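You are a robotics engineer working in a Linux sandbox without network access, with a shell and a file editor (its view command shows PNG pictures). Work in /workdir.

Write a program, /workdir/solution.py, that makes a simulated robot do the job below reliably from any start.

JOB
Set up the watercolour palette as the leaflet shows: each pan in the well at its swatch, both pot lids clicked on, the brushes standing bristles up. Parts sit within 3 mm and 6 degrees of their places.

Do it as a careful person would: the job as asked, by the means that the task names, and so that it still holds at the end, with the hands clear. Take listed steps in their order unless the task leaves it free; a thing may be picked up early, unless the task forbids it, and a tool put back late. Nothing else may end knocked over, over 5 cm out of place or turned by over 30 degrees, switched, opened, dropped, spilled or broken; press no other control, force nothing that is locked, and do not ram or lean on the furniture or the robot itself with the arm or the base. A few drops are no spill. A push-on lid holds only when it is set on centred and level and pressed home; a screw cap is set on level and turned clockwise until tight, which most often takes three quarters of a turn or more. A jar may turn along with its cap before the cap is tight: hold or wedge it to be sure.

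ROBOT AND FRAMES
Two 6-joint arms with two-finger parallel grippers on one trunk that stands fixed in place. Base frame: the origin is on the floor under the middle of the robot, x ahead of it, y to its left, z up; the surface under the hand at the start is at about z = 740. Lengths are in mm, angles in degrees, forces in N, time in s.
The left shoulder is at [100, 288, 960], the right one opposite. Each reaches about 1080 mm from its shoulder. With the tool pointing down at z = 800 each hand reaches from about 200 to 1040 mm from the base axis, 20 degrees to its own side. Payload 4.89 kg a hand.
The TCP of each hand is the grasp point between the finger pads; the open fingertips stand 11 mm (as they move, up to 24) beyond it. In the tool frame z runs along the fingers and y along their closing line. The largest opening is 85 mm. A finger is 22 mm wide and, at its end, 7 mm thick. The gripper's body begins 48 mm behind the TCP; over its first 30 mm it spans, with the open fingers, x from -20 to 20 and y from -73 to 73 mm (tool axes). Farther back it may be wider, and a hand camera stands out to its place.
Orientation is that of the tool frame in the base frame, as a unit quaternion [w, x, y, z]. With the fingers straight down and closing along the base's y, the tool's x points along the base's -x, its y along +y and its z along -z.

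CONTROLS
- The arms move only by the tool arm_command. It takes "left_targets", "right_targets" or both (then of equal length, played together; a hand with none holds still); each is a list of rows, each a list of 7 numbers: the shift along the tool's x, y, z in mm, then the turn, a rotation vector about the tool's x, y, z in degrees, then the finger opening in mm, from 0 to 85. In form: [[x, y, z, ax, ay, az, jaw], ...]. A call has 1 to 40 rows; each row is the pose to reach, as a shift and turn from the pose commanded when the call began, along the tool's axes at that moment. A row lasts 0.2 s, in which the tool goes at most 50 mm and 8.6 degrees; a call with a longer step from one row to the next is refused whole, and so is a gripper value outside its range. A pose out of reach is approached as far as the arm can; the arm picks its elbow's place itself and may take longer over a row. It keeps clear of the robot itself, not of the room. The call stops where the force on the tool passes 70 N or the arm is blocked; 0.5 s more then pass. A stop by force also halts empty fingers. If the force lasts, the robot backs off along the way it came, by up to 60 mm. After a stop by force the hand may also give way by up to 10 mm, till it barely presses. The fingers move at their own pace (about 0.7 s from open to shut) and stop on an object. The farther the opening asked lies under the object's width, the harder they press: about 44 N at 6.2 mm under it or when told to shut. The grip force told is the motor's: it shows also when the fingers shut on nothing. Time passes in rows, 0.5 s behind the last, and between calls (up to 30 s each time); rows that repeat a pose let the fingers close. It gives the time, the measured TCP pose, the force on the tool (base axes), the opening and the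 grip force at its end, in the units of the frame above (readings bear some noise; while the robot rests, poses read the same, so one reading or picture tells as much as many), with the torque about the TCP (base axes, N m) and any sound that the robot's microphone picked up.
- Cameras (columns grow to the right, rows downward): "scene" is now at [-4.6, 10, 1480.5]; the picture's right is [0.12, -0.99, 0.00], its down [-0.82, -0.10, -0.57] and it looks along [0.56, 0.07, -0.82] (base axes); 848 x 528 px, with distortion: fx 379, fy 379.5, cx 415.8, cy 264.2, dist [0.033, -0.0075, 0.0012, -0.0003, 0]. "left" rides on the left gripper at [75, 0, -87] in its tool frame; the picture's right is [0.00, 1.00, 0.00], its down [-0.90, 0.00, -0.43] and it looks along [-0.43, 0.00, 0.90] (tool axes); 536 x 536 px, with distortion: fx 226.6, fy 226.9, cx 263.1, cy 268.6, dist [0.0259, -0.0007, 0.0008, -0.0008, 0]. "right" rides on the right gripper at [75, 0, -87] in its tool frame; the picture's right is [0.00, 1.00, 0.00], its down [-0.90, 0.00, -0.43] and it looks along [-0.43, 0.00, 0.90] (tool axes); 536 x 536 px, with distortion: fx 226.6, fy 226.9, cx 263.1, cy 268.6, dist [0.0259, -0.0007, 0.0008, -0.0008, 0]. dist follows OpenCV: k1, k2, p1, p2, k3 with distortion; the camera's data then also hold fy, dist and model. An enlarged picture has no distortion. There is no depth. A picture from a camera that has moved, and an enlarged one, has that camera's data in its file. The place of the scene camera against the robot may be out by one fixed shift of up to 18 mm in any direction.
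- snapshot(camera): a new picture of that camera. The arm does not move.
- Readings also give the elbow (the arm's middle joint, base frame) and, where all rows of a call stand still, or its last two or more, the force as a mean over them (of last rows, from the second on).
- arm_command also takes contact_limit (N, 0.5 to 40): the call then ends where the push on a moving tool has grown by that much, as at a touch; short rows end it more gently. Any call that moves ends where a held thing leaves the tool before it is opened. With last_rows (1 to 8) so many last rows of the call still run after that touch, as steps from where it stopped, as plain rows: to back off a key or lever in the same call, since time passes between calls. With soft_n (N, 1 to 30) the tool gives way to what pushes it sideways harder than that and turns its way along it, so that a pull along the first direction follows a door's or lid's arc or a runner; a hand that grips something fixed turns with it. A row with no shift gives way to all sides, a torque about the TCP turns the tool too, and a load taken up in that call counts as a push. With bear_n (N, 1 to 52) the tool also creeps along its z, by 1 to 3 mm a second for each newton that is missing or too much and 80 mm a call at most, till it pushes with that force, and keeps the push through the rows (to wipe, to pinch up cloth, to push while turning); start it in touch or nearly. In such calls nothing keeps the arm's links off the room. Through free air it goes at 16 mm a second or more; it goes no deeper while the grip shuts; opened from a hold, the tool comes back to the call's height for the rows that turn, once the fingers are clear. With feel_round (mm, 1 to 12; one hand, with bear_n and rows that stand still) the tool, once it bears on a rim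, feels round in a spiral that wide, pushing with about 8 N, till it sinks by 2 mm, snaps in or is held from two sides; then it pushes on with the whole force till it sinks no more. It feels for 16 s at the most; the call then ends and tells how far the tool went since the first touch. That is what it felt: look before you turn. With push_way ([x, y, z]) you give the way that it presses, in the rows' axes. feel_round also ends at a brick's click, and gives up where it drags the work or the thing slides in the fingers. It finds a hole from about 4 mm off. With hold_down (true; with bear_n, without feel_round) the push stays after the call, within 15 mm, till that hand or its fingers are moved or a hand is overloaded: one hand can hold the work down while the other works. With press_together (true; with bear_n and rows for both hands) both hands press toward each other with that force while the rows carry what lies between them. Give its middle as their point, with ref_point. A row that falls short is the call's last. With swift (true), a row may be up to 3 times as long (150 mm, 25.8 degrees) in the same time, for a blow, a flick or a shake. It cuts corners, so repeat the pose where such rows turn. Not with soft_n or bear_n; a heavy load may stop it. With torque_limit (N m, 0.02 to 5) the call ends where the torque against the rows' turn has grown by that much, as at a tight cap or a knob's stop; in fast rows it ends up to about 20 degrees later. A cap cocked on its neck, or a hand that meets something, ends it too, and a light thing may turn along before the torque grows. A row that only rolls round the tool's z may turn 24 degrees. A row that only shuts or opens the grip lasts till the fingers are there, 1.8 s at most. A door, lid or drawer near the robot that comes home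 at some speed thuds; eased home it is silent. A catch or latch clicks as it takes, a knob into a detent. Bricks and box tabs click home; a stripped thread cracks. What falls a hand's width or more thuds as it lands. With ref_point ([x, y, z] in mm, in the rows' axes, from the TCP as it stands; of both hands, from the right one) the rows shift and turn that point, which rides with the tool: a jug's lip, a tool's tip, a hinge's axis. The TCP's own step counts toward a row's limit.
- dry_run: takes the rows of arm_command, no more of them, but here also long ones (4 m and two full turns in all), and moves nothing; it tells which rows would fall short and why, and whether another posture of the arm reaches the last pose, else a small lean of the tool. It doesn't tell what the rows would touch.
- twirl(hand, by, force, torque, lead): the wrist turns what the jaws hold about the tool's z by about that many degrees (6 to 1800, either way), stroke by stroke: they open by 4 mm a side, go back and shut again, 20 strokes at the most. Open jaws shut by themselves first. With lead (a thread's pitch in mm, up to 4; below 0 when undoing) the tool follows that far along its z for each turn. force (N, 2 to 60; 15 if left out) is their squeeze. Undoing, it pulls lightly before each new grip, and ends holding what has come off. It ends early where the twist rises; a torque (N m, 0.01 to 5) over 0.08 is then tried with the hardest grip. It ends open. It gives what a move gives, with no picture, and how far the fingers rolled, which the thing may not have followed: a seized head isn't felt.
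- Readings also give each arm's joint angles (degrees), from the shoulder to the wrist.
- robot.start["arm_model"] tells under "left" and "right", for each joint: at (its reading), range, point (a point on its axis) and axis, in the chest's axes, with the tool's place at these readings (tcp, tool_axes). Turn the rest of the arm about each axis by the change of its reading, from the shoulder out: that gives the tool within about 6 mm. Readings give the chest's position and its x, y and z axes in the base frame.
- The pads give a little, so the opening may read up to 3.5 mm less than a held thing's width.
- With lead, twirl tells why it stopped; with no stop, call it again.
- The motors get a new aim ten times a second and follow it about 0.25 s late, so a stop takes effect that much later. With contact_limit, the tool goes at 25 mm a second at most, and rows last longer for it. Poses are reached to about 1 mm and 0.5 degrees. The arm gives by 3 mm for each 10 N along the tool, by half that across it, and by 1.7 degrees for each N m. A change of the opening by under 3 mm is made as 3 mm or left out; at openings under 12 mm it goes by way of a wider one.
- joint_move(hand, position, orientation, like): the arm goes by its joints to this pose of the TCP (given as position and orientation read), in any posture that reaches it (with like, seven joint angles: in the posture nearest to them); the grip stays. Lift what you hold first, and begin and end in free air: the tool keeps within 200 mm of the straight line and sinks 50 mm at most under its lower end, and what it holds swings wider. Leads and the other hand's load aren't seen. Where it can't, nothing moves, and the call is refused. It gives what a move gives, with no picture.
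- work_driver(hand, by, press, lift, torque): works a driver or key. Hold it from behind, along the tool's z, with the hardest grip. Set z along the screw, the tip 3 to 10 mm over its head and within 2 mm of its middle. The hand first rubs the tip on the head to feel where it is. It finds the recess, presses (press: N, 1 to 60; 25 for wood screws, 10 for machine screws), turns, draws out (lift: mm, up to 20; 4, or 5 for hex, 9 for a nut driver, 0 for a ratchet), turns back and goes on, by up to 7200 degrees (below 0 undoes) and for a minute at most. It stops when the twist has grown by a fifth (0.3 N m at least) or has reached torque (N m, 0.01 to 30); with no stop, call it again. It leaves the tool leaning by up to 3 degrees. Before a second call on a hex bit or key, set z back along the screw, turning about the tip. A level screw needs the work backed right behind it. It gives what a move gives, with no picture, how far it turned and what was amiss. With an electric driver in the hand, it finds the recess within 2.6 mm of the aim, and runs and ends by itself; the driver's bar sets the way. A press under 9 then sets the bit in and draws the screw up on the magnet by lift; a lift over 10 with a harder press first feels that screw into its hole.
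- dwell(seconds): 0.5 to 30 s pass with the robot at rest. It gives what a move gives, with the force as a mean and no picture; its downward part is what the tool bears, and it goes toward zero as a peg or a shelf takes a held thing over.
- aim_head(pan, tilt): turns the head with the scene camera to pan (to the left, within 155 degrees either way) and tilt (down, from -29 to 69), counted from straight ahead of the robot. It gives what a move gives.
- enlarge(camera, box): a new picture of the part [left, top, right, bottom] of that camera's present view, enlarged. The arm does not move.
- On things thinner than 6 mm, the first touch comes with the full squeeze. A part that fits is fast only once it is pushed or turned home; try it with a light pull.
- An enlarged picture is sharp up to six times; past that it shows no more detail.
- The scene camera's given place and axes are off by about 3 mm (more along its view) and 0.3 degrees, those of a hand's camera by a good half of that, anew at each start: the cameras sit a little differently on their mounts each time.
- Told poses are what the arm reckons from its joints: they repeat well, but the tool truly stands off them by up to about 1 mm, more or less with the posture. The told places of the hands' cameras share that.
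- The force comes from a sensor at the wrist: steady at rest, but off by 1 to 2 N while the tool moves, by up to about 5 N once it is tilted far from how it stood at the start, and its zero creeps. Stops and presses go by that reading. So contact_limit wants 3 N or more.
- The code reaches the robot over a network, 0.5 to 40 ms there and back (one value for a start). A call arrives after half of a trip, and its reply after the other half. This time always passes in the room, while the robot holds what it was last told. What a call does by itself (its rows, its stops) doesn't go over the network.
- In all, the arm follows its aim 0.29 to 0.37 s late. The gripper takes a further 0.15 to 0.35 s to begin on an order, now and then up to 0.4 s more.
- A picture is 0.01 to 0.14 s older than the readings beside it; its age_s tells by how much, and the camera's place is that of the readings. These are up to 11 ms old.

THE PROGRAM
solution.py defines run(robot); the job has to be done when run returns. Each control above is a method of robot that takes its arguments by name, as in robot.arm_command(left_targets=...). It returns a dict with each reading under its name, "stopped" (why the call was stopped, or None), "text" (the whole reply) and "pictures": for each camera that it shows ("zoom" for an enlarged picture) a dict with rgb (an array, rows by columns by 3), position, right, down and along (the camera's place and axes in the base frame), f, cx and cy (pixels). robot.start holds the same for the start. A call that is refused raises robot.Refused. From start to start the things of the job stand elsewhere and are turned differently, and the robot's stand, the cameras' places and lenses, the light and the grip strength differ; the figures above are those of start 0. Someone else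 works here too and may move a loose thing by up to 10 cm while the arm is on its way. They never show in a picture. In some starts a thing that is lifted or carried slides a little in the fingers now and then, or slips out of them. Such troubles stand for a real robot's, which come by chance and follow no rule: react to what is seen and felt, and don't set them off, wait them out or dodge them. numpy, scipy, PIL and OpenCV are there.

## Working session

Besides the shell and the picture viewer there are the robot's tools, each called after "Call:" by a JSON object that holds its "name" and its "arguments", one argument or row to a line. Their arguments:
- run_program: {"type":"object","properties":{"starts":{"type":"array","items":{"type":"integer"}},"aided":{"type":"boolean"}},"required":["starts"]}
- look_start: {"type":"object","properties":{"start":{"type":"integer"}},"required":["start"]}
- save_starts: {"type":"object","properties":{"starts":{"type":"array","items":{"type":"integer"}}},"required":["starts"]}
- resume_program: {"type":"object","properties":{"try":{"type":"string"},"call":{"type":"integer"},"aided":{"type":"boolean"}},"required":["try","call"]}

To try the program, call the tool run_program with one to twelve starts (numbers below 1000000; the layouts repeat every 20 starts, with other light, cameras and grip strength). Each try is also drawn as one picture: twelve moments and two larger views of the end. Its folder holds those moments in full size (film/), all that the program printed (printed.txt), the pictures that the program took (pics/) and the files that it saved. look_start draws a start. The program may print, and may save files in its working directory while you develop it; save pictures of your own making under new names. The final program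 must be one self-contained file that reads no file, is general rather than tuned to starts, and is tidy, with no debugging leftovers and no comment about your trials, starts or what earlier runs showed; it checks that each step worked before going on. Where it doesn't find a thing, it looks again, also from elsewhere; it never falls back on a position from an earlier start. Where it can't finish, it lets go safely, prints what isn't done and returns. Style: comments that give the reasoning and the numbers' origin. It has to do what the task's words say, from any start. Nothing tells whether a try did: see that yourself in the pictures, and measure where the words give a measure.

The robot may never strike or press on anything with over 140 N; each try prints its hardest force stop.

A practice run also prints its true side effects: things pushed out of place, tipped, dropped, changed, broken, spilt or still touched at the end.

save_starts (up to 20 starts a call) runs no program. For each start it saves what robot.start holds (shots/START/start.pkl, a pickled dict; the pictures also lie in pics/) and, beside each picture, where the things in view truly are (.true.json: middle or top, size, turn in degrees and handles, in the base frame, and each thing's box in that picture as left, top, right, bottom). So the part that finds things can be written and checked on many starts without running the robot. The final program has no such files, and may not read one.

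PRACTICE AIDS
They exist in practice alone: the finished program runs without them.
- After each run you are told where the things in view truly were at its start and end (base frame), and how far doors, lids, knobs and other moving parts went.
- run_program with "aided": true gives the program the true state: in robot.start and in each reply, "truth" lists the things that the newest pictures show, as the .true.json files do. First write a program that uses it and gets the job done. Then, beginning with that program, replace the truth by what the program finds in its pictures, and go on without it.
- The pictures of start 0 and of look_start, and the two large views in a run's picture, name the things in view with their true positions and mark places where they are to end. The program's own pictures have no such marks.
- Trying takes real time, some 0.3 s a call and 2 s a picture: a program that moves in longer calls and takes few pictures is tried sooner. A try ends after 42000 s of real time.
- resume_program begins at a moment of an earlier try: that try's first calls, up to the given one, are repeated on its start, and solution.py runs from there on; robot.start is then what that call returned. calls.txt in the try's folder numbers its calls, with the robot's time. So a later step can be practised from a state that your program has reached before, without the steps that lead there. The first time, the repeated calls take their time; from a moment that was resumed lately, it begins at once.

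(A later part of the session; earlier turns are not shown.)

```bash
cd /workdir && ls && wc -l src/*.py && cat src/a_head.py src/b_view.py
```

```text
__pycache__
dev
pics
runs
shots
solution.py
src
start0
v
   74 src/a_head.py
  359 src/b_view.py
  287 src/c_find.py
  219 src/d_arm.py
  377 src/e_job.py
 1316 total
"""Set up the watercolour palette as its leaflet shows.

The scene camera finds the things; the hand cameras measure them.  A part is
placed by measuring it in the fingers and the palette in the same camera, so
that the camera's own errors cancel, and is then lowered until it is felt.
Lengths are in mm, angles in degrees and forces in N, in the base frame.
"""
from dataclasses import dataclass, field, replace
from itertools import product

import cv2
import numpy as np
from scipy.ndimage import gaussian_filter1d, maximum_filter
from scipy.optimize import least_squares, linear_sum_assignment
from scipy.spatial.transform import Rotation

TABLE = 740.0
UP = np.array([0.0, 0.0, 1.0])


# ---------------------------------------------------------------- the parts
# All sizes were measured in enlarged pictures, scaled by the palette's length.

@dataclass(frozen=True)
class Kind:
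    """A round part; its frame lies in the middle of its foot, z up."""
    radius: float
    height: float
    inner: float        # radius of the second edge on its top
    chamfer: float      # how far the outer edge lies under the top
    bevel: float        # how far the wall ends over the foot
    grip: float         # height of the fingertips over its foot when held
    depth: float        # how far it sinks into its well, or over its pot


PAN = Kind(16.5, 12.0, 15.2, 0.0, 1.5, 5.5, 4.5)
DISH = Kind(22.0, 16.0, 19.5, 0.0, 1.5, 7.0, 4.5)
POT = Kind(18.0, 34.0, 16.4, 0.0, 1.5, 14.0, 4.5)
LID = Kind(20.5, 11.1, 19.5, 1.1, 0.0, 2.5, 9.0)
BRUSH = Kind(5.0, 130.0, 0.0, 0.0, 2.3, 57.0, 18.0)
HANDLE = [(4.3, 2.3), (4.3, 48.0), (5.0, 66.0), (4.4, 86.0)]    # radius and height, up to the ferrule


@dataclass(frozen=True)
class Seat:
    """Where a part's foot belongs, in the palette's frame."""
    name: str
    kind: Kind
    place: tuple


# The palette's frame lies in the middle of its top, x along its length.
PALETTE = np.array([300.0, 172.0, 22.0])
PAINTS = 'white silver gold copper bronze red pink purple blue teal green black'.split()
PANS = [Seat(paint + ' pan', PAN, (-122.0 + 48 * (i % 4), 58.0 - 54 * (i // 4), -4.5))
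        for i, paint in enumerate(PAINTS)]
DISHES = [Seat('dish', DISH, (78.0, -40.0, -4.5))]
POTS = [Seat('inner pot', POT, (73.0, 54.0, -4.5)), Seat('outer pot', POT, (124.0, 54.0, -4.5))]
LIDS = [Seat('inner lid', LID, (73.0, 54.0, 20.5)), Seat('outer lid', LID, (124.0, 54.0, 20.5))]
BRUSHES = [Seat('red brush', BRUSH, (132.0, -8.0, -18.0)),
           Seat('blue brush', BRUSH, (132.0, -60.0, -18.0))]
SEATS = PANS + DISHES + POTS + LIDS + BRUSHES      # in the leaflet's order
SWATCH = np.array([-12.0, -24.0])   # from a pan's well to its swatch
PLAY = 0.5          # a well's radius exceeds its part's by this
BLOCK = np.array([110.0, 50.0, 27.0])
BLOCK_FEET = [(-28.0, 0.0, -20.0), (28.0, 0.0, -20.0)]      # where the brushes stand in it
LEAFLET = np.array([420.0, 150.0, 260.0])   # width, set-back and height of its top edge

# Tones (see `tone`) less the table's, so that the light and the camera's cast drop out.
WHITE = np.array([0.28, 0.25, 0.01])
BLACK = np.array([-0.85, 0.19, 0.0])
STEEL = np.array([-0.48, 0.17, 0.0])
WOOD = np.array([0.18, 0.6, 0.08])
BRIGHTER = np.array([1.0, 0.0, 0.0])


# ----------------------------------------------------------------- geometry

def unit(v):
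    v = np.asarray(v, float)
    return v / np.maximum(np.linalg.norm(v, axis=-1, keepdims=True), 1e-9)


def turned(vector):
    """The rotation matrix of a rotation vector in degrees."""
    return Rotation.from_rotvec(vector, degrees=True).as_matrix()


def lifted(xy, z=0.0):
    xy = np.asarray(xy, float)[..., :2]
    return np.concatenate([xy, np.broadcast_to(z, xy.shape[:-1])[..., None]], -1)


def apart(a, b):
    """Distance seen from above."""
    return np.linalg.norm(np.asarray(a)[..., :2] - np.asarray(b)[..., :2], axis=-1)


def box_corners(low, high):
    return np.array([(x, y, z) for x in (low[0], high[0]) for y in (low[1], high[1])
                     for z in (low[2], high[2])], float)


def box_distance(points, low, high):
    """Distance to an upright box; below zero inside it."""
    over = np.maximum(low - points, points - high)
    return np.linalg.norm(np.maximum(over, 0), axis=-1) + np.minimum(over.max(-1), 0)


@dataclass
class Frame:
    """A place and three axes (columns)."""
    at: np.ndarray
    axes: np.ndarray = field(default_factory=lambda: np.eye(3))

    @staticmethod
    def level(at, yaw):
        return Frame(np.array(at, float), turned([0, 0, yaw]))

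    def out(self, points):
        return np.asarray(points, float) @ self.axes.T + self.at

    def into(self, points):
        return (np.asarray(points, float) - self.at) @ self.axes

    def carry(self, inner):
        return Frame(self.out(inner.at), self.axes @ inner.axes)

    def relative(self, other):
        return Frame(self.into(other.at), self.axes.T @ other.axes)

    def nudged(self, step):
        """Shifted by step[:3] and turned about its own place by step[3:]."""
        return Frame(self.at + step[:3], turned(step[3:]) @ self.axes)

    @property
    def yaw(self):
        return np.degrees(np.arctan2(self.axes[1, 0], self.axes[0, 0]))

    @property
    def tilt(self):
        return np.degrees(np.arccos(np.clip(self.axes[2, 2], -1, 1)))


def fingertip(gap):
    """How far the fingertips stand beyond the TCP (felt on a table top)."""
    return float(np.interp(gap, [0, 12, 33, 40, 48, 60, 85],
                           [23.8, 24.1, 23.0, 22.3, 21.2, 18.3, 10.7]))


def hand_boxes(gap):
    """The gripper as boxes (low, high) in the tool frame."""
    tip, half = fingertip(gap), gap / 2
    side = [((-11, half, tip - 38), (11, half + 7.5, tip)),             # pad
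            ((-8, half + 7, tip - 45), (8, half + 14, tip - 7)),        # its backing
            ((-14, half + 2, tip - 62), (14, half + 24, tip - 38)),     # links
            ((-20, 0, -95), (20, 60 + 0.16 * gap, tip - 62))]           # knuckles
    boxes = [(np.array(low, float), np.array(high, float)) for low, high in side]
    boxes += [(np.array([low[0], -high[1], low[2]]), np.array([high[0], -low[1], high[2]]))
              for low, high in boxes]
    return boxes


# The camera with its bracket, and the case on the gripper's back.
BODY_BOXES = [(np.array([20.0, -20, -135]), np.array([102.0, 20, -76])),
              (np.array([-68.0, -30, -145]), np.array([20.0, 30, -85]))]


# ----------------------------------------------------------------- pictures

class View:
    """A picture with its camera.  `mount` corrects the camera's told place."""

    def __init__(self, picture, mount, tool=None, gap=None):
        u, _, vt = np.linalg.svd(np.array([picture[k] for k in ('right', 'down', 'along')]).T)
        self.told = Frame(np.array(picture['position'], float), u @ vt)
        self.frame = self.told.carry(mount)
        self.focal = np.array([picture['f'], picture.get('fy', picture['f'])])
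        self.middle = np.array([picture['cx'], picture['cy']])
        self.dist = picture.get('dist', [0.0] * 5)
        self.rgb = np.asarray(picture['rgb'], np.float32)
        self.size = np.array(self.rgb.shape[1::-1])
        self.tool, self.gap = tool, gap

    def project(self, points):
        local = self.frame.into(points)
        depth = np.maximum(local[..., 2], 1e-3)
        x, y = np.clip(local[..., 0] / depth, -3, 3), np.clip(local[..., 1] / depth, -3, 3)
        k1, k2, p1, p2, k3 = self.dist
        r2 = np.minimum(x * x + y * y, 4.0)     # the lens model folds back beyond the picture
        swell = 1 + r2 * (k1 + r2 * (k2 + r2 * k3))
        bent = np.stack([x * swell + 2 * p1 * x * y + p2 * (r2 + 2 * x * x),
                         y * swell + 2 * p2 * x * y + p1 * (r2 + 2 * y * y)], -1)
        return bent * self.focal + self.middle

    def scale(self, point):
        """Pixels to the millimetre at that point."""
        return self.focal[0] / max(self.frame.into(point)[2], 1.0)

    def inset(self, uv):
        """How many pixels these lie inside the picture."""
        return np.minimum(uv, self.size - 1 - uv).min(-1)

    def pixels(self, uv):
        grid = np.asarray(uv if uv.ndim == 3 else uv.reshape(-1, 1, 2), np.float32)
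        values = cv2.remap(self.rgb, grid, None, cv2.INTER_LINEAR, borderMode=cv2.BORDER_REPLICATE)
        return values.reshape(uv.shape[:-1] + (3,))

    def colours(self, points):
        return self.pixels(self.project(points))

    def crosses(self, points, frame, low, high):
        """Whether the line of sight to each point meets that box of that frame."""
        eye = frame.into(self.frame.at)
        ray = frame.into(points) - eye
        ray = np.where(np.abs(ray) < 1e-6, 1e-6, ray)
        a, b = (low - eye) / ray, (high - eye) / ray
        enter, leave = np.minimum(a, b).max(-1), np.maximum(a, b).min(-1)
        return (enter < leave) & (enter < 1) & (leave > 0)

    def shows(self, points):
        """Whether each point lies in the picture, and not behind the own gripper."""
        seen = self.inset(self.project(points)) > 2
        if self.tool is not None:
            for low, high in hand_boxes(self.gap):
                seen &= ~self.crosses(points, self.tool, low - 0.7, high + 0.7)
        return seen


class Grid:
    """A patch of the table; rows run along x, columns along y."""

    def __init__(self, low, high, step):
        self.low, self.step = np.array(low[:2], float), step
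        axes = [np.arange(low[i], high[i], step) for i in (0, 1)]
        self.xy = np.stack(np.meshgrid(*axes, indexing='ij'), -1)

    def points(self, z):
        return lifted(self.xy, z)

    def place(self, cell):
        return self.low + np.asarray(cell, float) * self.step


def tone(rgb):
    """Log brightness, red over blue, and green over both: light only adds to these."""
    r, g, b = np.moveaxis(np.log(np.asarray(rgb, np.float32) + 12.0), -1, 0)
    return np.stack([(r + g + b) / 3, r - b, g - (r + b) / 2], -1)


# ------------------------------------------------- fitting outlines to edges
# An outline is a pair of arrays: points on a thing's edges, and the edges' ways.

def joined(*outlines):
    return tuple(np.concatenate(arrays) for arrays in zip(*outlines))


def circle(centre, radius, z, count=48):
    angle = np.linspace(0, 2 * np.pi, count, endpoint=False)
    way = np.stack([np.cos(angle), np.sin(angle)], -1)
    return lifted(np.add(centre, radius * way), z), lifted(way[:, ::-1] * (-1, 1))


def line(start, end, count):
    start, end = np.array(start, float), np.array(end, float)
    share = (np.arange(count)[:, None] + 0.5) / count
    return start + share * (end - start), np.tile(unit(end - start), (count, 1))


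def facing(radius, z, eye, count=48, side=1):
    """The arc of a circle about the z axis that faces the eye (side -1: the far arc)."""
    points, ways = circle((0, 0), radius, z, count)
    keep = side * (points[:, :2] @ eye[:2] - radius ** 2) > 0.15 * radius * np.hypot(*eye[:2])
    return points[keep], ways[keep]


def flanks(eye, foot, top, count):
    """Both silhouette lines of a cone about the z axis; foot and top are (radius, z)."""
    distance = np.hypot(*eye[:2])
    if distance < 1.5 * max(foot[0], top[0]):
        return np.zeros((0, 3)), np.zeros((0, 3))
    lines = []
    for side in (1, -1):
        angle = np.arctan2(eye[1], eye[0]) + side * np.arccos(foot[0] / distance)
        way = np.array([np.cos(angle), np.sin(angle)])
        lines.append(line(lifted(foot[0] * way, foot[1]), lifted(top[0] * way, top[1]), count))
    return joined(*lines)


def part_outline(kind, sunk=False):
    """A part's edges as a function of the eye's place; a well hides its foot."""
    def handle(eye):
        profile = [(HANDLE[0][0], 26.0)] + HANDLE[1:] if sunk else HANDLE
        return joined(*[flanks(eye, a, b, int(b[1] - a[1]) // 2) for a, b in zip(profile, profile[1:])],
                      *[facing(*end, eye) for end in (HANDLE[-1:] if sunk else (HANDLE[0], HANDLE[-1]))])

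    def outline(eye):
        edge = kind.height - kind.chamfer
        if not kind.chamfer:
            parts = [circle((0, 0), kind.radius, edge, 64), circle((0, 0), kind.inner, edge, 64)]
        elif eye[2] > np.hypot(*eye[:2]):
            parts = [circle((0, 0), kind.radius, edge, 64)]
        else:       # seen from under 45 degrees, the top hides the chamfer's far side
            parts = [facing(kind.inner, kind.height, eye, 64, -1), facing(kind.radius, edge, eye, 64)]
        if not sunk:
            parts += [facing(kind.radius, kind.bevel, eye, 64),
                      flanks(eye, (kind.radius, kind.bevel + 1), (kind.radius, edge - 1), 5)]
        return joined(*parts)
    return handle if kind is BRUSH else outline


def top_outline(size, spacing):
    corners = np.array([(-1, -1, 0), (1, -1, 0), (1, 1, 0), (-1, 1, 0)]) * size / 2
    return joined(*[line(a, b, int(np.linalg.norm(b - a) / spacing))
                    for a, b in zip(corners, np.roll(corners, -1, 0))])


def swatch_frame(seat):
    return Frame.level(lifted(seat.place[:2] + SWATCH), 7)


def swatch_outline(seat):
    """A swatch is a stroke 15 by 7 mm with round ends, slanted by 7 degrees."""
    points, ways = circle((0, 0), 3.5, 0, 14)
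    points[:, 0] += 4 * np.sign(points[:, 0])
    points, ways = joined((points, ways), line((-4, 3.5, 0), (4, 3.5, 0), 4),
                          line((-4, -3.5, 0), (4, -3.5, 0), 4))
    frame = swatch_frame(seat)
    return frame.out(points), ways @ frame.axes.T


def palette_outline(standing=()):
    """The palette's edges, less those behind the (place, radius, height) that stand on it."""
    points, ways = joined(top_outline(PALETTE, 3.0),
                          *[circle(s.place[:2], s.kind.radius + PLAY, 0, 32) for s in PANS + DISHES + POTS],
                          *[circle(s.place[:2], 11.0, 0, 32) for s in BRUSHES],
                          *[swatch_outline(s) for s in PANS])

    def outline(eye):
        keep = np.ones(len(points), bool)
        for place, radius, height in standing:
            for z in np.arange(0, min(height, 0.9 * eye[2]) + 1, 3.0):
                keep &= apart(points + (eye - points) * z / eye[2], place) > radius + 2
        return points[keep], ways[keep]
    return outline


class Edges:
    """Colour steps across an outline, as the picture shows them about a guessed pose."""

    def __init__(self, view, outline, pose, reach):
        local, ways = outline(pose.into(view.frame.at))
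        seen = view.shows(pose.out(local))
        points, ways = pose.out(local[seen]), ways[seen] @ pose.axes.T
        self.count = len(points)
        if self.count < 12:
            return
        uv = view.project(points)
        along = unit(view.project(points + 0.05 * ways) - uv)
        across = along[:, ::-1] * (1, -1)
        steps = np.arange(-np.ceil(reach) - 1.5, np.ceil(reach) + 1.6, 0.5)
        rays = uv[:, None] + steps[:, None] * across[:, None]
        profile = sum(view.pixels(rays + k * along[:, None]) for k in (-1, 0, 1)) / 3
        self.strength = np.linalg.norm(profile[:, 3:] - profile[:, :-3], axis=-1)
        self.offsets = (steps[3:] + steps[:-3]) / 2
        # Pixels that each point moves across its edge, per mm and per degree of the pose.
        self.slopes = np.stack(
            [((view.project(pose.nudged(step).out(local[seen])) - uv) * across).sum(-1) / 0.01
             for step in 0.01 * np.eye(6)], -1)

    def best_of(self, steps, blur):
        """The pose step that lays the outline on most edges, strong or faint."""
        votes = self.strength / (self.strength + 25.0)
        votes = gaussian_filter1d(votes, 2 * blur, axis=1, mode='nearest')
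        index = np.rint((steps @ self.slopes.T - self.offsets[0]) * 2).astype(int)
        index = np.clip(index, 0, len(self.offsets) - 1)
        return steps[votes[np.arange(self.count), index].sum(1).argmax()]

    def nearest(self, reach):
        """Offset and weight of the clearest edge near each point."""
        left, mid, right = self.strength[:, :-2], self.strength[:, 1:-1], self.strength[:, 2:]
        offsets = self.offsets[1:-1]
        peak = (mid >= left) & (mid > right) & (np.abs(offsets) <= reach)
        merit = np.where(peak, np.sqrt(mid) * np.exp(-(offsets / reach) ** 2), 0)
        pick = np.arange(self.count), merit.argmax(1)
        a, b, c = left[pick], mid[pick], right[pick]
        fine = np.clip(0.25 * (a - c) / np.minimum(a - 2 * b + c, -1e-6), -0.25, 0.25)
        # Grain alone makes steps of up to about 7 grey levels.
        return offsets[pick[1]] + fine, (merit[pick] > 0) * np.clip((b - 7) / 14, 0, 1)


@dataclass
class Fit:
    pose: Frame
    support: float      # share of the visible outline that lies on an edge
    count: int          # visible outline points


def fit_outline(view, outline, guess, search, sigma, yaw_search=0.0):
    """Lay an outline on the picture's edges, within `search` mm of a guessed pose.

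    sigma holds how far each of the pose's six numbers may be expected to be off.
    """
    scale = view.scale(guess.at)
    pose, sigma = guess, np.array(sigma, float)
    while search * scale > 2:       # ever finer grids of level shifts (and turns)
        pitch = max(search / 12, 1.0 / scale)
        shifts = np.arange(-np.ceil(search / pitch), np.ceil(search / pitch) + 1) * pitch
        yaws = np.linspace(-yaw_search, yaw_search, 9) if yaw_search else [0.0]
        steps = np.array([(x, y, 0, 0, 0, a) for x in shifts for y in shifts for a in yaws])
        edges = Edges(view, outline, pose, 1.5 * (search + 2.5 * yaw_search) * scale + 3)
        if edges.count < 12:
            return Fit(guess, 0.0, edges.count)
        pose = pose.nudged(edges.best_of(steps, max(0.8, 0.6 * pitch * scale)))
        if pitch * scale < 1.6:
            break
        search, yaw_search = 2 * pitch, yaw_search / 3
    for reach in (3.5, 3.0, 2.5, 2.0, 1.5, 1.5):
        edges = Edges(view, outline, pose, reach)
        if edges.count < 12:
            return Fit(guess, 0.0, edges.count)
        offset, weight = edges.nearest(reach)
        so_far = np.r_[pose.at - guess.at,
                       Rotation.from_matrix(pose.axes @ guess.axes.T).as_rotvec(degrees=True)]
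        step = np.zeros(6)
        for _ in range(4):      # least squares in which far edges lose their weight
            miss = offset - edges.slopes @ step
            trust = weight / (1 + (miss / (0.3 * reach)) ** 2) ** 2
            normal = edges.slopes.T @ (trust[:, None] * edges.slopes) + np.diag(sigma ** -2)
            step = np.linalg.solve(normal, edges.slopes.T @ (trust * offset) - so_far / sigma ** 2)
        pose = pose.nudged(step)
    on_edge = np.abs(offset - edges.slopes @ step) < max(0.7, 0.2 * scale)
    return Fit(pose, float(np.mean(on_edge * np.minimum(2 * weight, 1))), edges.count)
```

```bash
cd /workdir && cat src/c_find.py
```

```text
# ------------------------------------------------- finding things from afar

class Overview:
    """Enlarged pictures from one place, read as one picture."""

    def __init__(self, whole, tiles):
        self.whole, self.views, self.eye = whole, tiles, whole.frame.at

    def best(self, point):
        return max(self.views, key=lambda view: view.inset(view.project(point)))

    def colours(self, points):
        """Each from the picture that has the point farthest from its border."""
        places = [view.project(points) for view in self.views]
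        choice = np.argmax([view.inset(uv) for view, uv in zip(self.views, places)], 0)
        return np.choose(choice[..., None], [view.pixels(uv) for view, uv in zip(self.views, places)])

    def shade(self, points):
        """The typical tone at these points."""
        return np.median(tone(self.colours(points)), 0)

    def at_height(self, point, z):
        """The point at height z on the same line of sight."""
        return self.eye + (point - self.eye) * (z - self.eye[2]) / (point[..., 2:] - self.eye[2])


def ramp(value, none, full):
    """0 at `none`, 1 at `full`, straight between."""
    return np.clip((value - none) / (full - none), 0, 1)


def unlike(a, b):
    """Distance between tones; brightness counts less, as shadows and glare change it."""
    return np.linalg.norm((a - b) * (0.7, 1.0, 1.3), axis=-1)


@dataclass
class Table:
    low: np.ndarray     # near right corner
    high: np.ndarray    # far left corner
    shade: np.ndarray


def find_table(view):
    """The largest patch of the colour that is commonest within the arms' reach."""
    grid = Grid((100, -650), (1350, 950), 4.0)
    shade = tone(view.colours(grid.points(TABLE)))
    near = shade[(np.abs(grid.xy - (650, 150)) < (350, 400)).all(-1)][::37]
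    common = near[(unlike(near[:, None], near) < 0.06).sum(1).argmax()]
    off = shade - common
    alike = (np.linalg.norm(off[..., 1:], axis=-1) < 0.11) & (np.abs(off[..., 0]) < 0.45)
    alike = cv2.morphologyEx(alike.astype(np.uint8), cv2.MORPH_OPEN, np.ones((5, 5)))
    _, labels, stats, _ = cv2.connectedComponentsWithStats(alike, connectivity=4)
    top = labels == 1 + stats[1:, cv2.CC_STAT_AREA].argmax()
    low, high = np.percentile(grid.xy[top], [0.2, 99.8], axis=0)
    return Table(low, high, np.median(shade[top], 0))


def match_shape(grid, evidence, z, reach, inside, around, yaws):
    """Where the evidence is high `inside` a shape and low `around` it: pose and contrast."""
    span = np.arange(-(reach // grid.step), reach // grid.step + 1) * grid.step
    window = lifted(np.stack(np.meshgrid(span, span, indexing='ij'), -1))
    best = None, -np.inf
    for yaw in yaws:
        local = np.abs(Frame.level((0, 0, 0), yaw).into(window))[..., :2]
        plus = (local < inside).all(-1)
        minus = (local < around).all(-1) & ~plus
        kernel = plus / plus.sum() - minus / minus.sum()
        score = cv2.filter2D(evidence.astype(np.float32), -1, kernel, borderType=cv2.BORDER_REPLICATE)
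        cell = np.unravel_index(score.argmax(), score.shape)
        if score[cell] > best[1]:
            best = Frame.level(lifted(grid.place(cell), z), yaw), score[cell]
    return best


def woodness(shade):
    """Both woods are redder than the table by 0.6 to 0.9, paper only by 0.3."""
    return ramp(shade[..., 1], 0.35, 0.55) * ramp(np.abs(shade[..., 2] - 0.07), 0.3, 0.2)


def hidden(view, points, frame, size, margin=0.0):
    """Whether the points lie in or behind a box that hangs under that frame."""
    high = size * (0.5, 0.5, 0) + margin
    return view.crosses(points, frame, -high - size * UP, high)


def find_palette(overview, table, standing):
    grid = Grid(table.low, table.high, 4.0)
    top = TABLE + PALETTE[2]
    wood = woodness(tone(overview.colours(grid.points(top))) - table.shade)
    rough, _ = match_shape(grid, wood, top, 200, PALETTE[:2] / 2, PALETTE[:2] / 2 + 16,
                           range(0, 180, 4))
    # Only the wells and swatches tell which way round it lies.
    fits = [fit_outline(overview.whole, palette_outline(standing), rough.nudged(np.r_[0, 0, 0, 0, 0, turn]),
                        20, (9, 9, 9, 0.2, 0.2, 3), 4) for turn in (0, 180)]
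    return max(fits, key=lambda fit: fit.support)


def leaflet_outline(_):
    """The card's frame lies in the middle of its foot, x pointing away from the robot."""
    half, rise = LEAFLET[0] / 2, np.array([LEAFLET[1], 0, LEAFLET[2]]) / 4
    corners = np.array([(0, -half, 0), (0, half, 0)])
    return joined(line(*corners, 60), *[line(corner, corner + rise, 12) for corner in corners])


def leaflet_face(leaflet):
    """The printed face as a box that hangs under a frame."""
    _, back, height = LEAFLET
    slope = Frame(np.array([back, 0, height]) / 2, turned([0, -np.degrees(np.arctan2(height, back)), 0]))
    return leaflet.carry(slope), np.array([np.hypot(back, height), LEAFLET[0], 3.0])


def find_leaflet(overview, table, palette):
    grid = Grid(table.low, table.high, 4.0)
    points = grid.points(TABLE)
    shade = tone(overview.colours(points)) - table.shade
    card = ramp(np.linalg.norm(shade[..., 1:], axis=-1), 0.1, 0.2)
    card[hidden(overview.whole, points, palette, PALETTE, 5)] = 0
    # A strip along its foot is card, with bare table in front and at both ends.
    half = np.array([24, LEAFLET[0] / 2])
    strip, _ = match_shape(grid, card, TABLE, 240, half, half + 16, range(-39, 40, 3))
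    rough = Frame(strip.out([-half[0], 0, 0]), strip.axes)
    return fit_outline(overview.whole, leaflet_outline, rough, 20, (9, 9, 0.1, 0.1, 0.1, 3), 3)


def find_block(overview, table, screens):
    grid = Grid(table.low, table.high, 3.0)
    points = grid.points(TABLE + BLOCK[2])
    wood = woodness(tone(overview.colours(points)) - table.shade)
    for frame, size in screens:
        wood[hidden(overview.whole, lifted(overview.at_height(points, TABLE), TABLE), frame, size, 3)] = 0
    rough, _ = match_shape(grid, wood, points[0, 0, 2], 90, BLOCK[:2] / 2, BLOCK[:2] / 2 + 24,
                           range(0, 180, 5))
    return fit_outline(overview.best(rough.at), block_outline, rough, 20, (9, 9, 0.1, 0.1, 0.1, 9), 10)


def block_outline(eye):
    """Its top, and the foot of the sides that face the eye."""
    points, ways = top_outline(BLOCK, 3.0)
    outward = np.cross(ways, UP)
    seen = ((eye - points) * outward).sum(-1) > 0
    return joined((points, ways), (points[seen] - BLOCK * UP, ways[seen]))


def ring_votes(rgb, radii):
    """For each radius, how much of a circle about each cell lies on edges that follow it."""
    shade = cv2.GaussianBlur(tone(rgb), (0, 0), 0.8)
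    slope = np.gradient(shade, axis=0) + 1j * np.gradient(shade, axis=1)
    # Squaring doubles the angle, so that an edge counts the same from light to dark or back.
    edges = (slope ** 2).sum(-1) / ((np.abs(slope) ** 2).sum(-1) + 0.02 ** 2)
    offset = np.arange(-26, 27)[:, None] + 1j * np.arange(-26, 27)
    for radius in radii:
        ring = np.exp(-((np.abs(offset) - radius) / 0.9) ** 2)
        kernel = ring / ring.sum() * np.exp(2j * np.angle(offset))
        yield sum(cv2.filter2D(part(edges).astype(np.float32), -1, part(kernel))
                  for part in (np.real, np.imag))


def looks_of(kind, paint=None):
    """The tones, against the table's, on rings of a part's top."""
    if kind is PAN:     # its thin white rim takes on some of the paint's tone
        return {4: paint, 8: paint, 12: paint, 15.9: 0.75 * WHITE + 0.25 * paint}
    return {DISH: {6: WHITE - 0.15 * BRIGHTER, 12: WHITE - 0.15 * BRIGHTER, 20.7: WHITE},
            POT: {6: STEEL, 12: STEEL, 17.2: STEEL + 0.3 * BRIGHTER},
            LID: {6: BLACK, 12: BLACK, 17.5: BLACK}}[kind]


def mismatch(overview, shade, top, looks):
    """How unlike these looks the top at that place is; shadow on all of it counts little."""
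    rings = np.array([circle(top[:2], radius, top[2], 24)[0] for radius in looks])
    off = tone(overview.colours(rings)) - shade - np.array(list(looks.values()))[:, None]
    off[..., 0] -= 0.6 * np.median(off[..., 0])
    return np.median(unlike(off, 0), 1).mean()


def round_spots(overview, table, screens):
    """Places where a circle shows: for each, and for each kind, its top's place and its vote."""
    level, kinds = TABLE + PAN.height, (PAN, DISH, POT, LID)
    grid = Grid(table.low - 25, table.high + 25, 1.0)
    nearer = [(overview.eye[2] - level) / (overview.eye[2] - TABLE - k.height) for k in kinds]
    radii = [(k.radius + k.inner) / 2 * factor for k, factor in zip(kinds, nearer)]
    votes = np.array(list(ring_votes(overview.colours(grid.points(level)), radii)))
    best = votes.max(0)[3:-3, 3:-3]
    spots = []
    for i, j in np.argwhere((best == maximum_filter(best, 25)) & (best > 0.45)):
        foot = overview.at_height(lifted(grid.place((i + 3, j + 3)), level), TABLE + 6)
        if any(hidden(overview.whole, foot, *screen) for screen in screens):
            continue
        spot = {}
        for kind, patch in zip(kinds, votes[:, i:i + 7, j:j + 7]):
            cell = np.unravel_index(patch.argmax(), patch.shape)
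            top = lifted(grid.place(np.add(cell, (i, j))), level)
            spot[kind] = overview.at_height(top, TABLE + kind.height), patch.max()
        spots.append(spot)
    return spots


@dataclass(eq=False)
class Part:
    seat: Seat          # where it belongs
    poses: list         # where its foot may be, the likeliest first

    @property
    def kind(self):
        return self.seat.kind

    @property
    def at(self):
        return self.poses[0].at


def resting_poses(overview, palette, kind, top):
    """One picture gives only the line of sight: where on it could the part rest?"""
    def foot(z):
        return overview.at_height(top, z + kind.height) - kind.height * UP

    def outside(point):
        return box_distance(palette.into(point)[:2], -PALETTE[:2] / 2, PALETTE[:2] / 2)

    places = [palette.out(seat.place) for seat in SEATS
              if seat.kind is kind or (seat.kind.radius > kind.radius and seat not in LIDS)]
    feet = [foot(place[2]) for place in places if apart(foot(place[2]), place) < 5]
    if outside(foot(TABLE)) > kind.radius - 6:
        feet.append(foot(TABLE))
    if outside(foot(palette.at[2])) < 0:
        feet.append(foot(palette.at[2]))
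    feet.append(foot(TABLE + PALETTE[2] / 2))   # leaning on something
    return [Frame(place) for place in feet]


def find_round_parts(overview, table, palette, screens):
    """The round parts, each with the seat it is for; a pan's is the swatch of its colour."""
    def looks(seat):
        stroke = swatch_frame(seat).out(line((-4, 0, 0), (4, 0, 0), 9)[0])
        return looks_of(seat.kind, overview.shade(palette.out(stroke)) - table.shade)

    def top(seat):
        return palette.out(seat.place) + seat.kind.height * UP

    def shows(seat):
        """Whether the seat looks more like its part than like what lies under that."""
        own = looks(seat)
        bare = (top(POTS[LIDS.index(seat)]), looks_of(POT)) if seat in LIDS else (
            top(seat), dict.fromkeys(own, WOOD))
        return mismatch(overview, table.shade, top(seat), own) < min(0.25, mismatch(overview, table.shade, *bare))

    filled = [seat for seat in PANS + DISHES + POTS + LIDS if shows(seat)]
    filled += [pot for pot, lid in zip(POTS, LIDS) if lid in filled and pot not in filled]
    wanted = [seat for seat in PANS + DISHES + POTS + LIDS if seat not in filled]
    spots = [spot for spot in round_spots(overview, table, screens)
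             if all(apart(overview.at_height(spot[PAN][0], top(seat)[2]), top(seat)) > 12
                    for seat in filled)]
    # A part costs 0.1 to 0.4 here, wells and chance edges 0.6 and more.
    limit = 0.55
    cost = np.full((len(wanted), len(spots) + len(wanted)), limit)
    for i, seat in enumerate(wanted):
        wanted_looks = looks(seat)
        for j, spot in enumerate(spots):
            place, vote = spot[seat.kind]
            cost[i, j] = mismatch(overview, table.shade, place, wanted_looks) + 1 - vote
    log('filled', ''.join('x' if seat in filled else '.' for seat in SEATS), np.array([mismatch(overview, table.shade, top(seat), looks(seat)) for seat in SEATS[:-2]]), 'cost', cost[linear_sum_assignment(cost)])  #DEV
    tops = {wanted[i]: spots[j][wanted[i].kind][0]
            for i, j in zip(*linear_sum_assignment(cost)) if j < len(spots)}
    tops.update({seat: top(seat) for seat in filled})
    return [Part(seat, resting_poses(overview, palette, seat.kind, place)) for seat, place in tops.items()]


def find_brushes(overview, palette, block):
    """The brushes that stand in a hole, told apart by the colours of the palette's rings."""
    feet = [palette.out(seat.place) for seat in BRUSHES]
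    if block:
        feet += list(block.out(BLOCK_FEET))
    cost = np.zeros((len(BRUSHES), len(feet)))
    for i, seat in enumerate(BRUSHES):
        ring = tone(overview.colours(palette.out(circle(seat.place[:2], 8.7, 0)[0])))
        paint = np.median(ring, 0)
        for j, foot in enumerate(feet):
            # The handle's foot may be hidden behind the other brush, and it may lean a little.
            across = unit(np.cross(UP, foot - overview.eye))
            handle = foot + np.arange(36, 84, 2)[:, None, None] * UP + np.arange(-3, 4)[:, None] * across
            off = np.linalg.norm((tone(overview.colours(handle)) - paint)[..., 1:], axis=-1)
            cost[i, j] = np.minimum(off.min(1), 1).mean()
    log('brush cost', cost.ravel())  #DEV
    return [Part(BRUSHES[i], [Frame(feet[j])]) for i, j in zip(*linear_sum_assignment(cost))
            if cost[i, j] < 0.6]
```

```bash
cd /workdir && cat src/d_arm.py
```

```text
# ----------------------------------------------------------------- the arms

class Trouble(Exception):
    """A step did not work; the hand lets go safely and the table is looked at anew."""


def stance(at, yaw, lean=0.0):
    """The tool pointing down, leaning about the line along which its fingers close."""
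    return Frame(np.array(at, float), turned([0, 0, yaw]) @ turned([0, lean + 180, 0]))


def raised(pose, by):
    return Frame(pose.at + by * UP, pose.axes)


def turn_between(a, b):
    """The rotation vector, in degrees and base axes, from one frame to another."""
    return Rotation.from_matrix(b.axes @ a.axes.T).as_rotvec(degrees=True)


@dataclass
class Room:
    """What the arm has to miss: balls (x, y, z, radius), the wall and the table."""
    balls: np.ndarray
    table: Table


class Arm:
    # Read from the arm model: the two long links, how far the wrist's middle lies behind the
    # TCP and beside the arm's plane, and the length of the wrist's short link.
    UPPER, FORE, HAND, ASIDE, WRIST = 425.0, 392.0, 242.0, 134.0, 100.0

    def __init__(self, robot, side):
        self.robot, self.side, self.sign = robot, side, 1 if side == 'left' else -1
        self.base = np.add(robot.start['chest position'], robot.start['arm_model'][side]['point'][0])
        self.read(robot.start)
        self.aim, self.jaw = self.pose, min(self.gap, 85.0)
        self.lens = self.pose.relative(View(robot.start['pictures'][side], Frame(np.zeros(3))).told)
        self.mount = None
        # High, and near the chest, the hand hides none of the table from the head.
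        self.rest = stance((370, 370 * self.sign, 1150), 0)

    def read(self, reply):
        w, x, y, z = reply[self.side + '_orientation']
        self.pose = Frame(np.array(reply[self.side + '_position'], float),
                          Rotation.from_quat([x, y, z, w]).as_matrix())
        self.gap, self.reply = reply[self.side + '_finger_gap'], reply

    def heading(self, wrist):
        """The direction of the arm's plane, in radians, for that place of the wrist."""
        out = wrist - self.base
        aside = np.minimum(self.ASIDE / apart(wrist, self.base), 1)
        return np.arctan2(out[..., 1], out[..., 0]) + self.sign * np.arcsin(aside)

    def yaw(self, pose):
        """The tool's yaw, counted the way round that the last joint can reach it."""
        ahead = np.degrees(self.heading(pose.at - self.HAND * pose.axes[:, 2]))
        yaw = np.degrees(np.arctan2(-pose.axes[0, 1], pose.axes[1, 1]))
        return ahead + (yaw - ahead + 180) % 360 - 180

    def links(self, at, axes):
        """Balls that cover the arm for each pose, and how much reach is to spare."""
        along = axes[:, :, 2]
        wrist = at - self.HAND * along
        heading = self.heading(wrist)
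        ahead = lifted(np.stack([np.cos(heading), np.sin(heading)], -1))
        outward = self.sign * np.cross(UP, ahead)
        knee = wrist + self.WRIST * unit(np.cross(self.sign * outward, along))
        end = knee + self.ASIDE * outward       # the forearm's end, in the arm's plane
        span = np.linalg.norm(end - self.base, axis=-1, keepdims=True)
        way = (end - self.base) / span
        part = (span ** 2 + self.UPPER ** 2 - self.FORE ** 2) / (2 * span)
        rise = np.sqrt(np.maximum(self.UPPER ** 2 - part ** 2, 0))
        elbow = self.base + part * way + rise * np.cross(way, self.sign * outward)
        spans = [(at - 110 * along, wrist - 20 * along, 5, 48), (wrist, knee, 4, 48),
                 (knee, end + 20 * outward, 6, 48), (end, elbow, 12, 45), (elbow, elbow, 1, 62)]
        balls = [np.c_[a + share * (b - a), np.full(len(at), radius)]
                 for a, b, count, radius in spans for share in np.linspace(0, 1, count)]
        spare = np.minimum(self.UPPER + self.FORE - 6 - span[:, 0], apart(wrist, self.base) - 200)
        return np.stack(balls, 1), spare

    def spare(self, poses):
        return self.links(np.array([p.at for p in poses]), np.array([p.axes for p in poses]))[1]

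    def clearance(self, poses, gap, room, load=()):
        """For each pose, the least room round the arm, the hand and its load (boxes)."""
        at, axes = np.array([p.at for p in poses]), np.array([p.axes for p in poses])
        boxes = hand_boxes(gap) + BODY_BOXES + list(load)
        corners = np.concatenate([box_corners(*box) for box in boxes]) @ axes.swapaxes(1, 2)
        corners += at[:, None]
        links, least = self.links(at, axes)
        # The wall stands just beyond the table's left edge.
        wall = room.table.high[1]
        least = np.minimum(least, wall - corners[..., 1].max(1))
        least = np.minimum(least, wall - (links[..., 1] + links[..., 3]).max(1))
        bulk = corners[:, 8 * len(hand_boxes(gap)):8 * (len(boxes) - len(load))]
        least = np.minimum(least, bulk[..., 2].min(1) - TABLE - PALETTE[2])
        for i, pose in enumerate(poses):
            # What lies wholly under the fingertips can't be met.
            balls = room.balls[room.balls[:, 2] + room.balls[:, 3] > corners[i, :, 2].min() - 6]
            near = balls[np.linalg.norm(balls[:, :3] - pose.at, axis=1) < 220]
            if len(near):
                local = pose.into(near[:, :3])
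                low, high = np.array(boxes).transpose(1, 0, 2)[:, :, None]
                least[i] = min(least[i], (box_distance(local, low, high) - near[:, 3]).min())
            tall = balls[balls[:, 2] > TABLE + 60]
            if len(tall):
                between = np.linalg.norm(links[i, :, None, :3] - tall[:, :3], axis=-1)
                least[i] = min(least[i], (between - links[i, :, None, 3] - tall[:, 3]).min())
        return least

    def between(self, a, b, step, turn=8.0):
        """Poses from a to b in even steps; the wrist turns the way round that it can."""
        yaws = self.yaw(a), self.yaw(b)
        bare = [Frame(p.at, turned([0, 0, -yaw]) @ p.axes) for p, yaw in zip((a, b), yaws)]
        lean = turn_between(*bare)
        angle = np.hypot(yaws[1] - yaws[0], 1.2 * np.linalg.norm(lean))
        count = int(max(np.linalg.norm(b.at - a.at) / step, angle / turn)) + 1
        return [Frame(a.at + share * (b.at - a.at),
                      turned([0, 0, yaws[0] + share * (yaws[1] - yaws[0])])
                      @ turned(share * lean) @ bare[0].axes)
                for share in np.arange(1, count + 1) / count]

    def routes(self, start, goal, lowest):
        """Ways to the goal as lists of corners, the low and straight ones first."""
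        def level(pose, z):
            return raised(pose, max(z - pose.at[2], 0))
        middle = self.between(start, goal, np.inf, np.inf)[0].at / 2 + start.at / 2
        halfway = self.between(start, goal, apart(start.at, goal.at) / 1.5 + 1, np.inf)[0]
        aside = unit(np.cross(UP, goal.at - start.at))
        options = sorted(product((0, 20, 45, 80, 120, 170, 240), (0, 70, -70, 140, -140)),
                         key=lambda option: option[0] + 0.3 * abs(option[1]))
        for climb, bend in options:
            z = lowest + climb
            first, last = level(start, z), level(goal, z)
            if bend:
                yield [first, Frame(lifted(middle + bend * aside, z), halfway.axes), last, goal]
            else:
                yield [first, last, goal]

    def travel(self, goal, room, lowest, load=(), step=45.0):
        """Go there by the first way that has room, with the TCP at least `lowest` high."""
        best, most = None, 0.0
        ends = self.clearance([self.aim, goal], self.jaw, room, load).min()
        for corners in self.routes(self.aim, goal, lowest):
            poses = [pose for a, b in zip(corners[:-2], corners[1:-1])
                     for pose in self.between(a, b, 15.0, 10.0)]
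            least = self.clearance(corners[:1] + poses, self.jaw, room, load).min()
            if least > most:
                best, most = corners, least
            if least > min(8.0, ends - 1):
                best = corners
                break
        if best is None:
            raise Trouble('no free way for the %s arm' % self.side)
        log('  route', len(best), 'z', round(best[0].at[2]), round(best[-2].at[2]), 'least', round(least, 1), 'ends', round(ends, 1))  #DEV
        poses = []
        for a, b in zip([self.aim] + best, best):
            if np.linalg.norm(b.at - a.at) > 1 or np.linalg.norm(turn_between(a, b)) > 0.5:
                # The arm lags its aim by up to two rows: waiting keeps it from cutting the corner.
                poses += poses[-1:] * 2 + self.between(a, b, step)
        self.follow(poses + [goal])

    def command(self, poses, **options):
        """One call of the arm; gives why it was stopped, if it was."""
        start = self.aim
        rows = [[*start.into(pose.at), *(turn_between(start, pose) @ start.axes), self.jaw]
                for pose in poses]
        self.read(self.robot.arm_command(**{self.side + '_targets': np.array(rows).tolist()}, **options))
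        # The joints stick and slip, so the tool lands up to 0.5 mm off its aim, anew each time.
        # Taking over just a quarter of that miss stops any drift without chasing the scatter.
        miss = np.r_[self.pose.at - poses[-1].at, turn_between(poses[-1], self.pose)]
        self.aim = poses[-1].nudged(miss / 4) if np.abs(miss).max() < 2 else self.pose
        return self.reply['stopped']

    def follow(self, poses):
        """Go through these poses in free air."""
        while poses:
            # A call takes 40 rows, and their turns are told from where it begins.
            turns = np.cumsum([np.linalg.norm(turn_between(a, b))
                               for a, b in zip([self.aim] + poses, poses)])
            count = min(40, int((turns < 120).sum()))
            stopped = self.command(poses[:count])
            if stopped:
                raise Trouble('the %s arm was stopped: %s' % (self.side, stopped))
            if np.linalg.norm(self.pose.at - poses[count - 1].at) > 3:
                raise Trouble('the %s arm fell short' % self.side)
            poses = poses[count:]

    def go(self, goal, step=25.0):
        self.follow(self.between(self.aim, goal, step) + [goal])

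    def lower(self, by, limit=4.0):
        """Creep down by that much, or till something is touched; gives whether it was."""
        start = self.aim
        stopped = self.command(self.between(start, raised(start, -by), max(2.5, by / 39)),
                               contact_limit=limit)
        if stopped and 'changed by as much as was asked' not in stopped:
            raise Trouble('the %s arm was stopped: %s' % (self.side, stopped))
        if stopped:     # the aim stays on its line, as far along as the tool got
            self.aim = raised(start, self.pose.at[2] - start.at[2])
        return bool(stopped)

    def set_jaw(self, jaw):
        self.jaw, aim = float(np.clip(jaw, 0, 85)), self.aim
        self.command([aim] * 3)
        self.aim = aim      # a load on the fingers bends the arm, but leaves its aim

    def look(self, centre, reach):
        """An enlarged picture of what lies within `reach` of that place."""
        mount = self.mount or Frame(np.zeros(3))
        whole = View(self.robot.start['pictures'][self.side], mount)
        whole.frame = self.pose.carry(self.lens).carry(mount)
        size = min(2 * reach * whole.scale(centre), whole.size[0])
        corner = np.clip(whole.project(centre) - size / 2, 0, whole.size - size)
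        picture = self.robot.enlarge(camera=self.side, box=np.r_[corner, corner + size].astype(int).tolist())
        return View(picture['pictures']['zoom'], mount, self.pose, self.gap)
```

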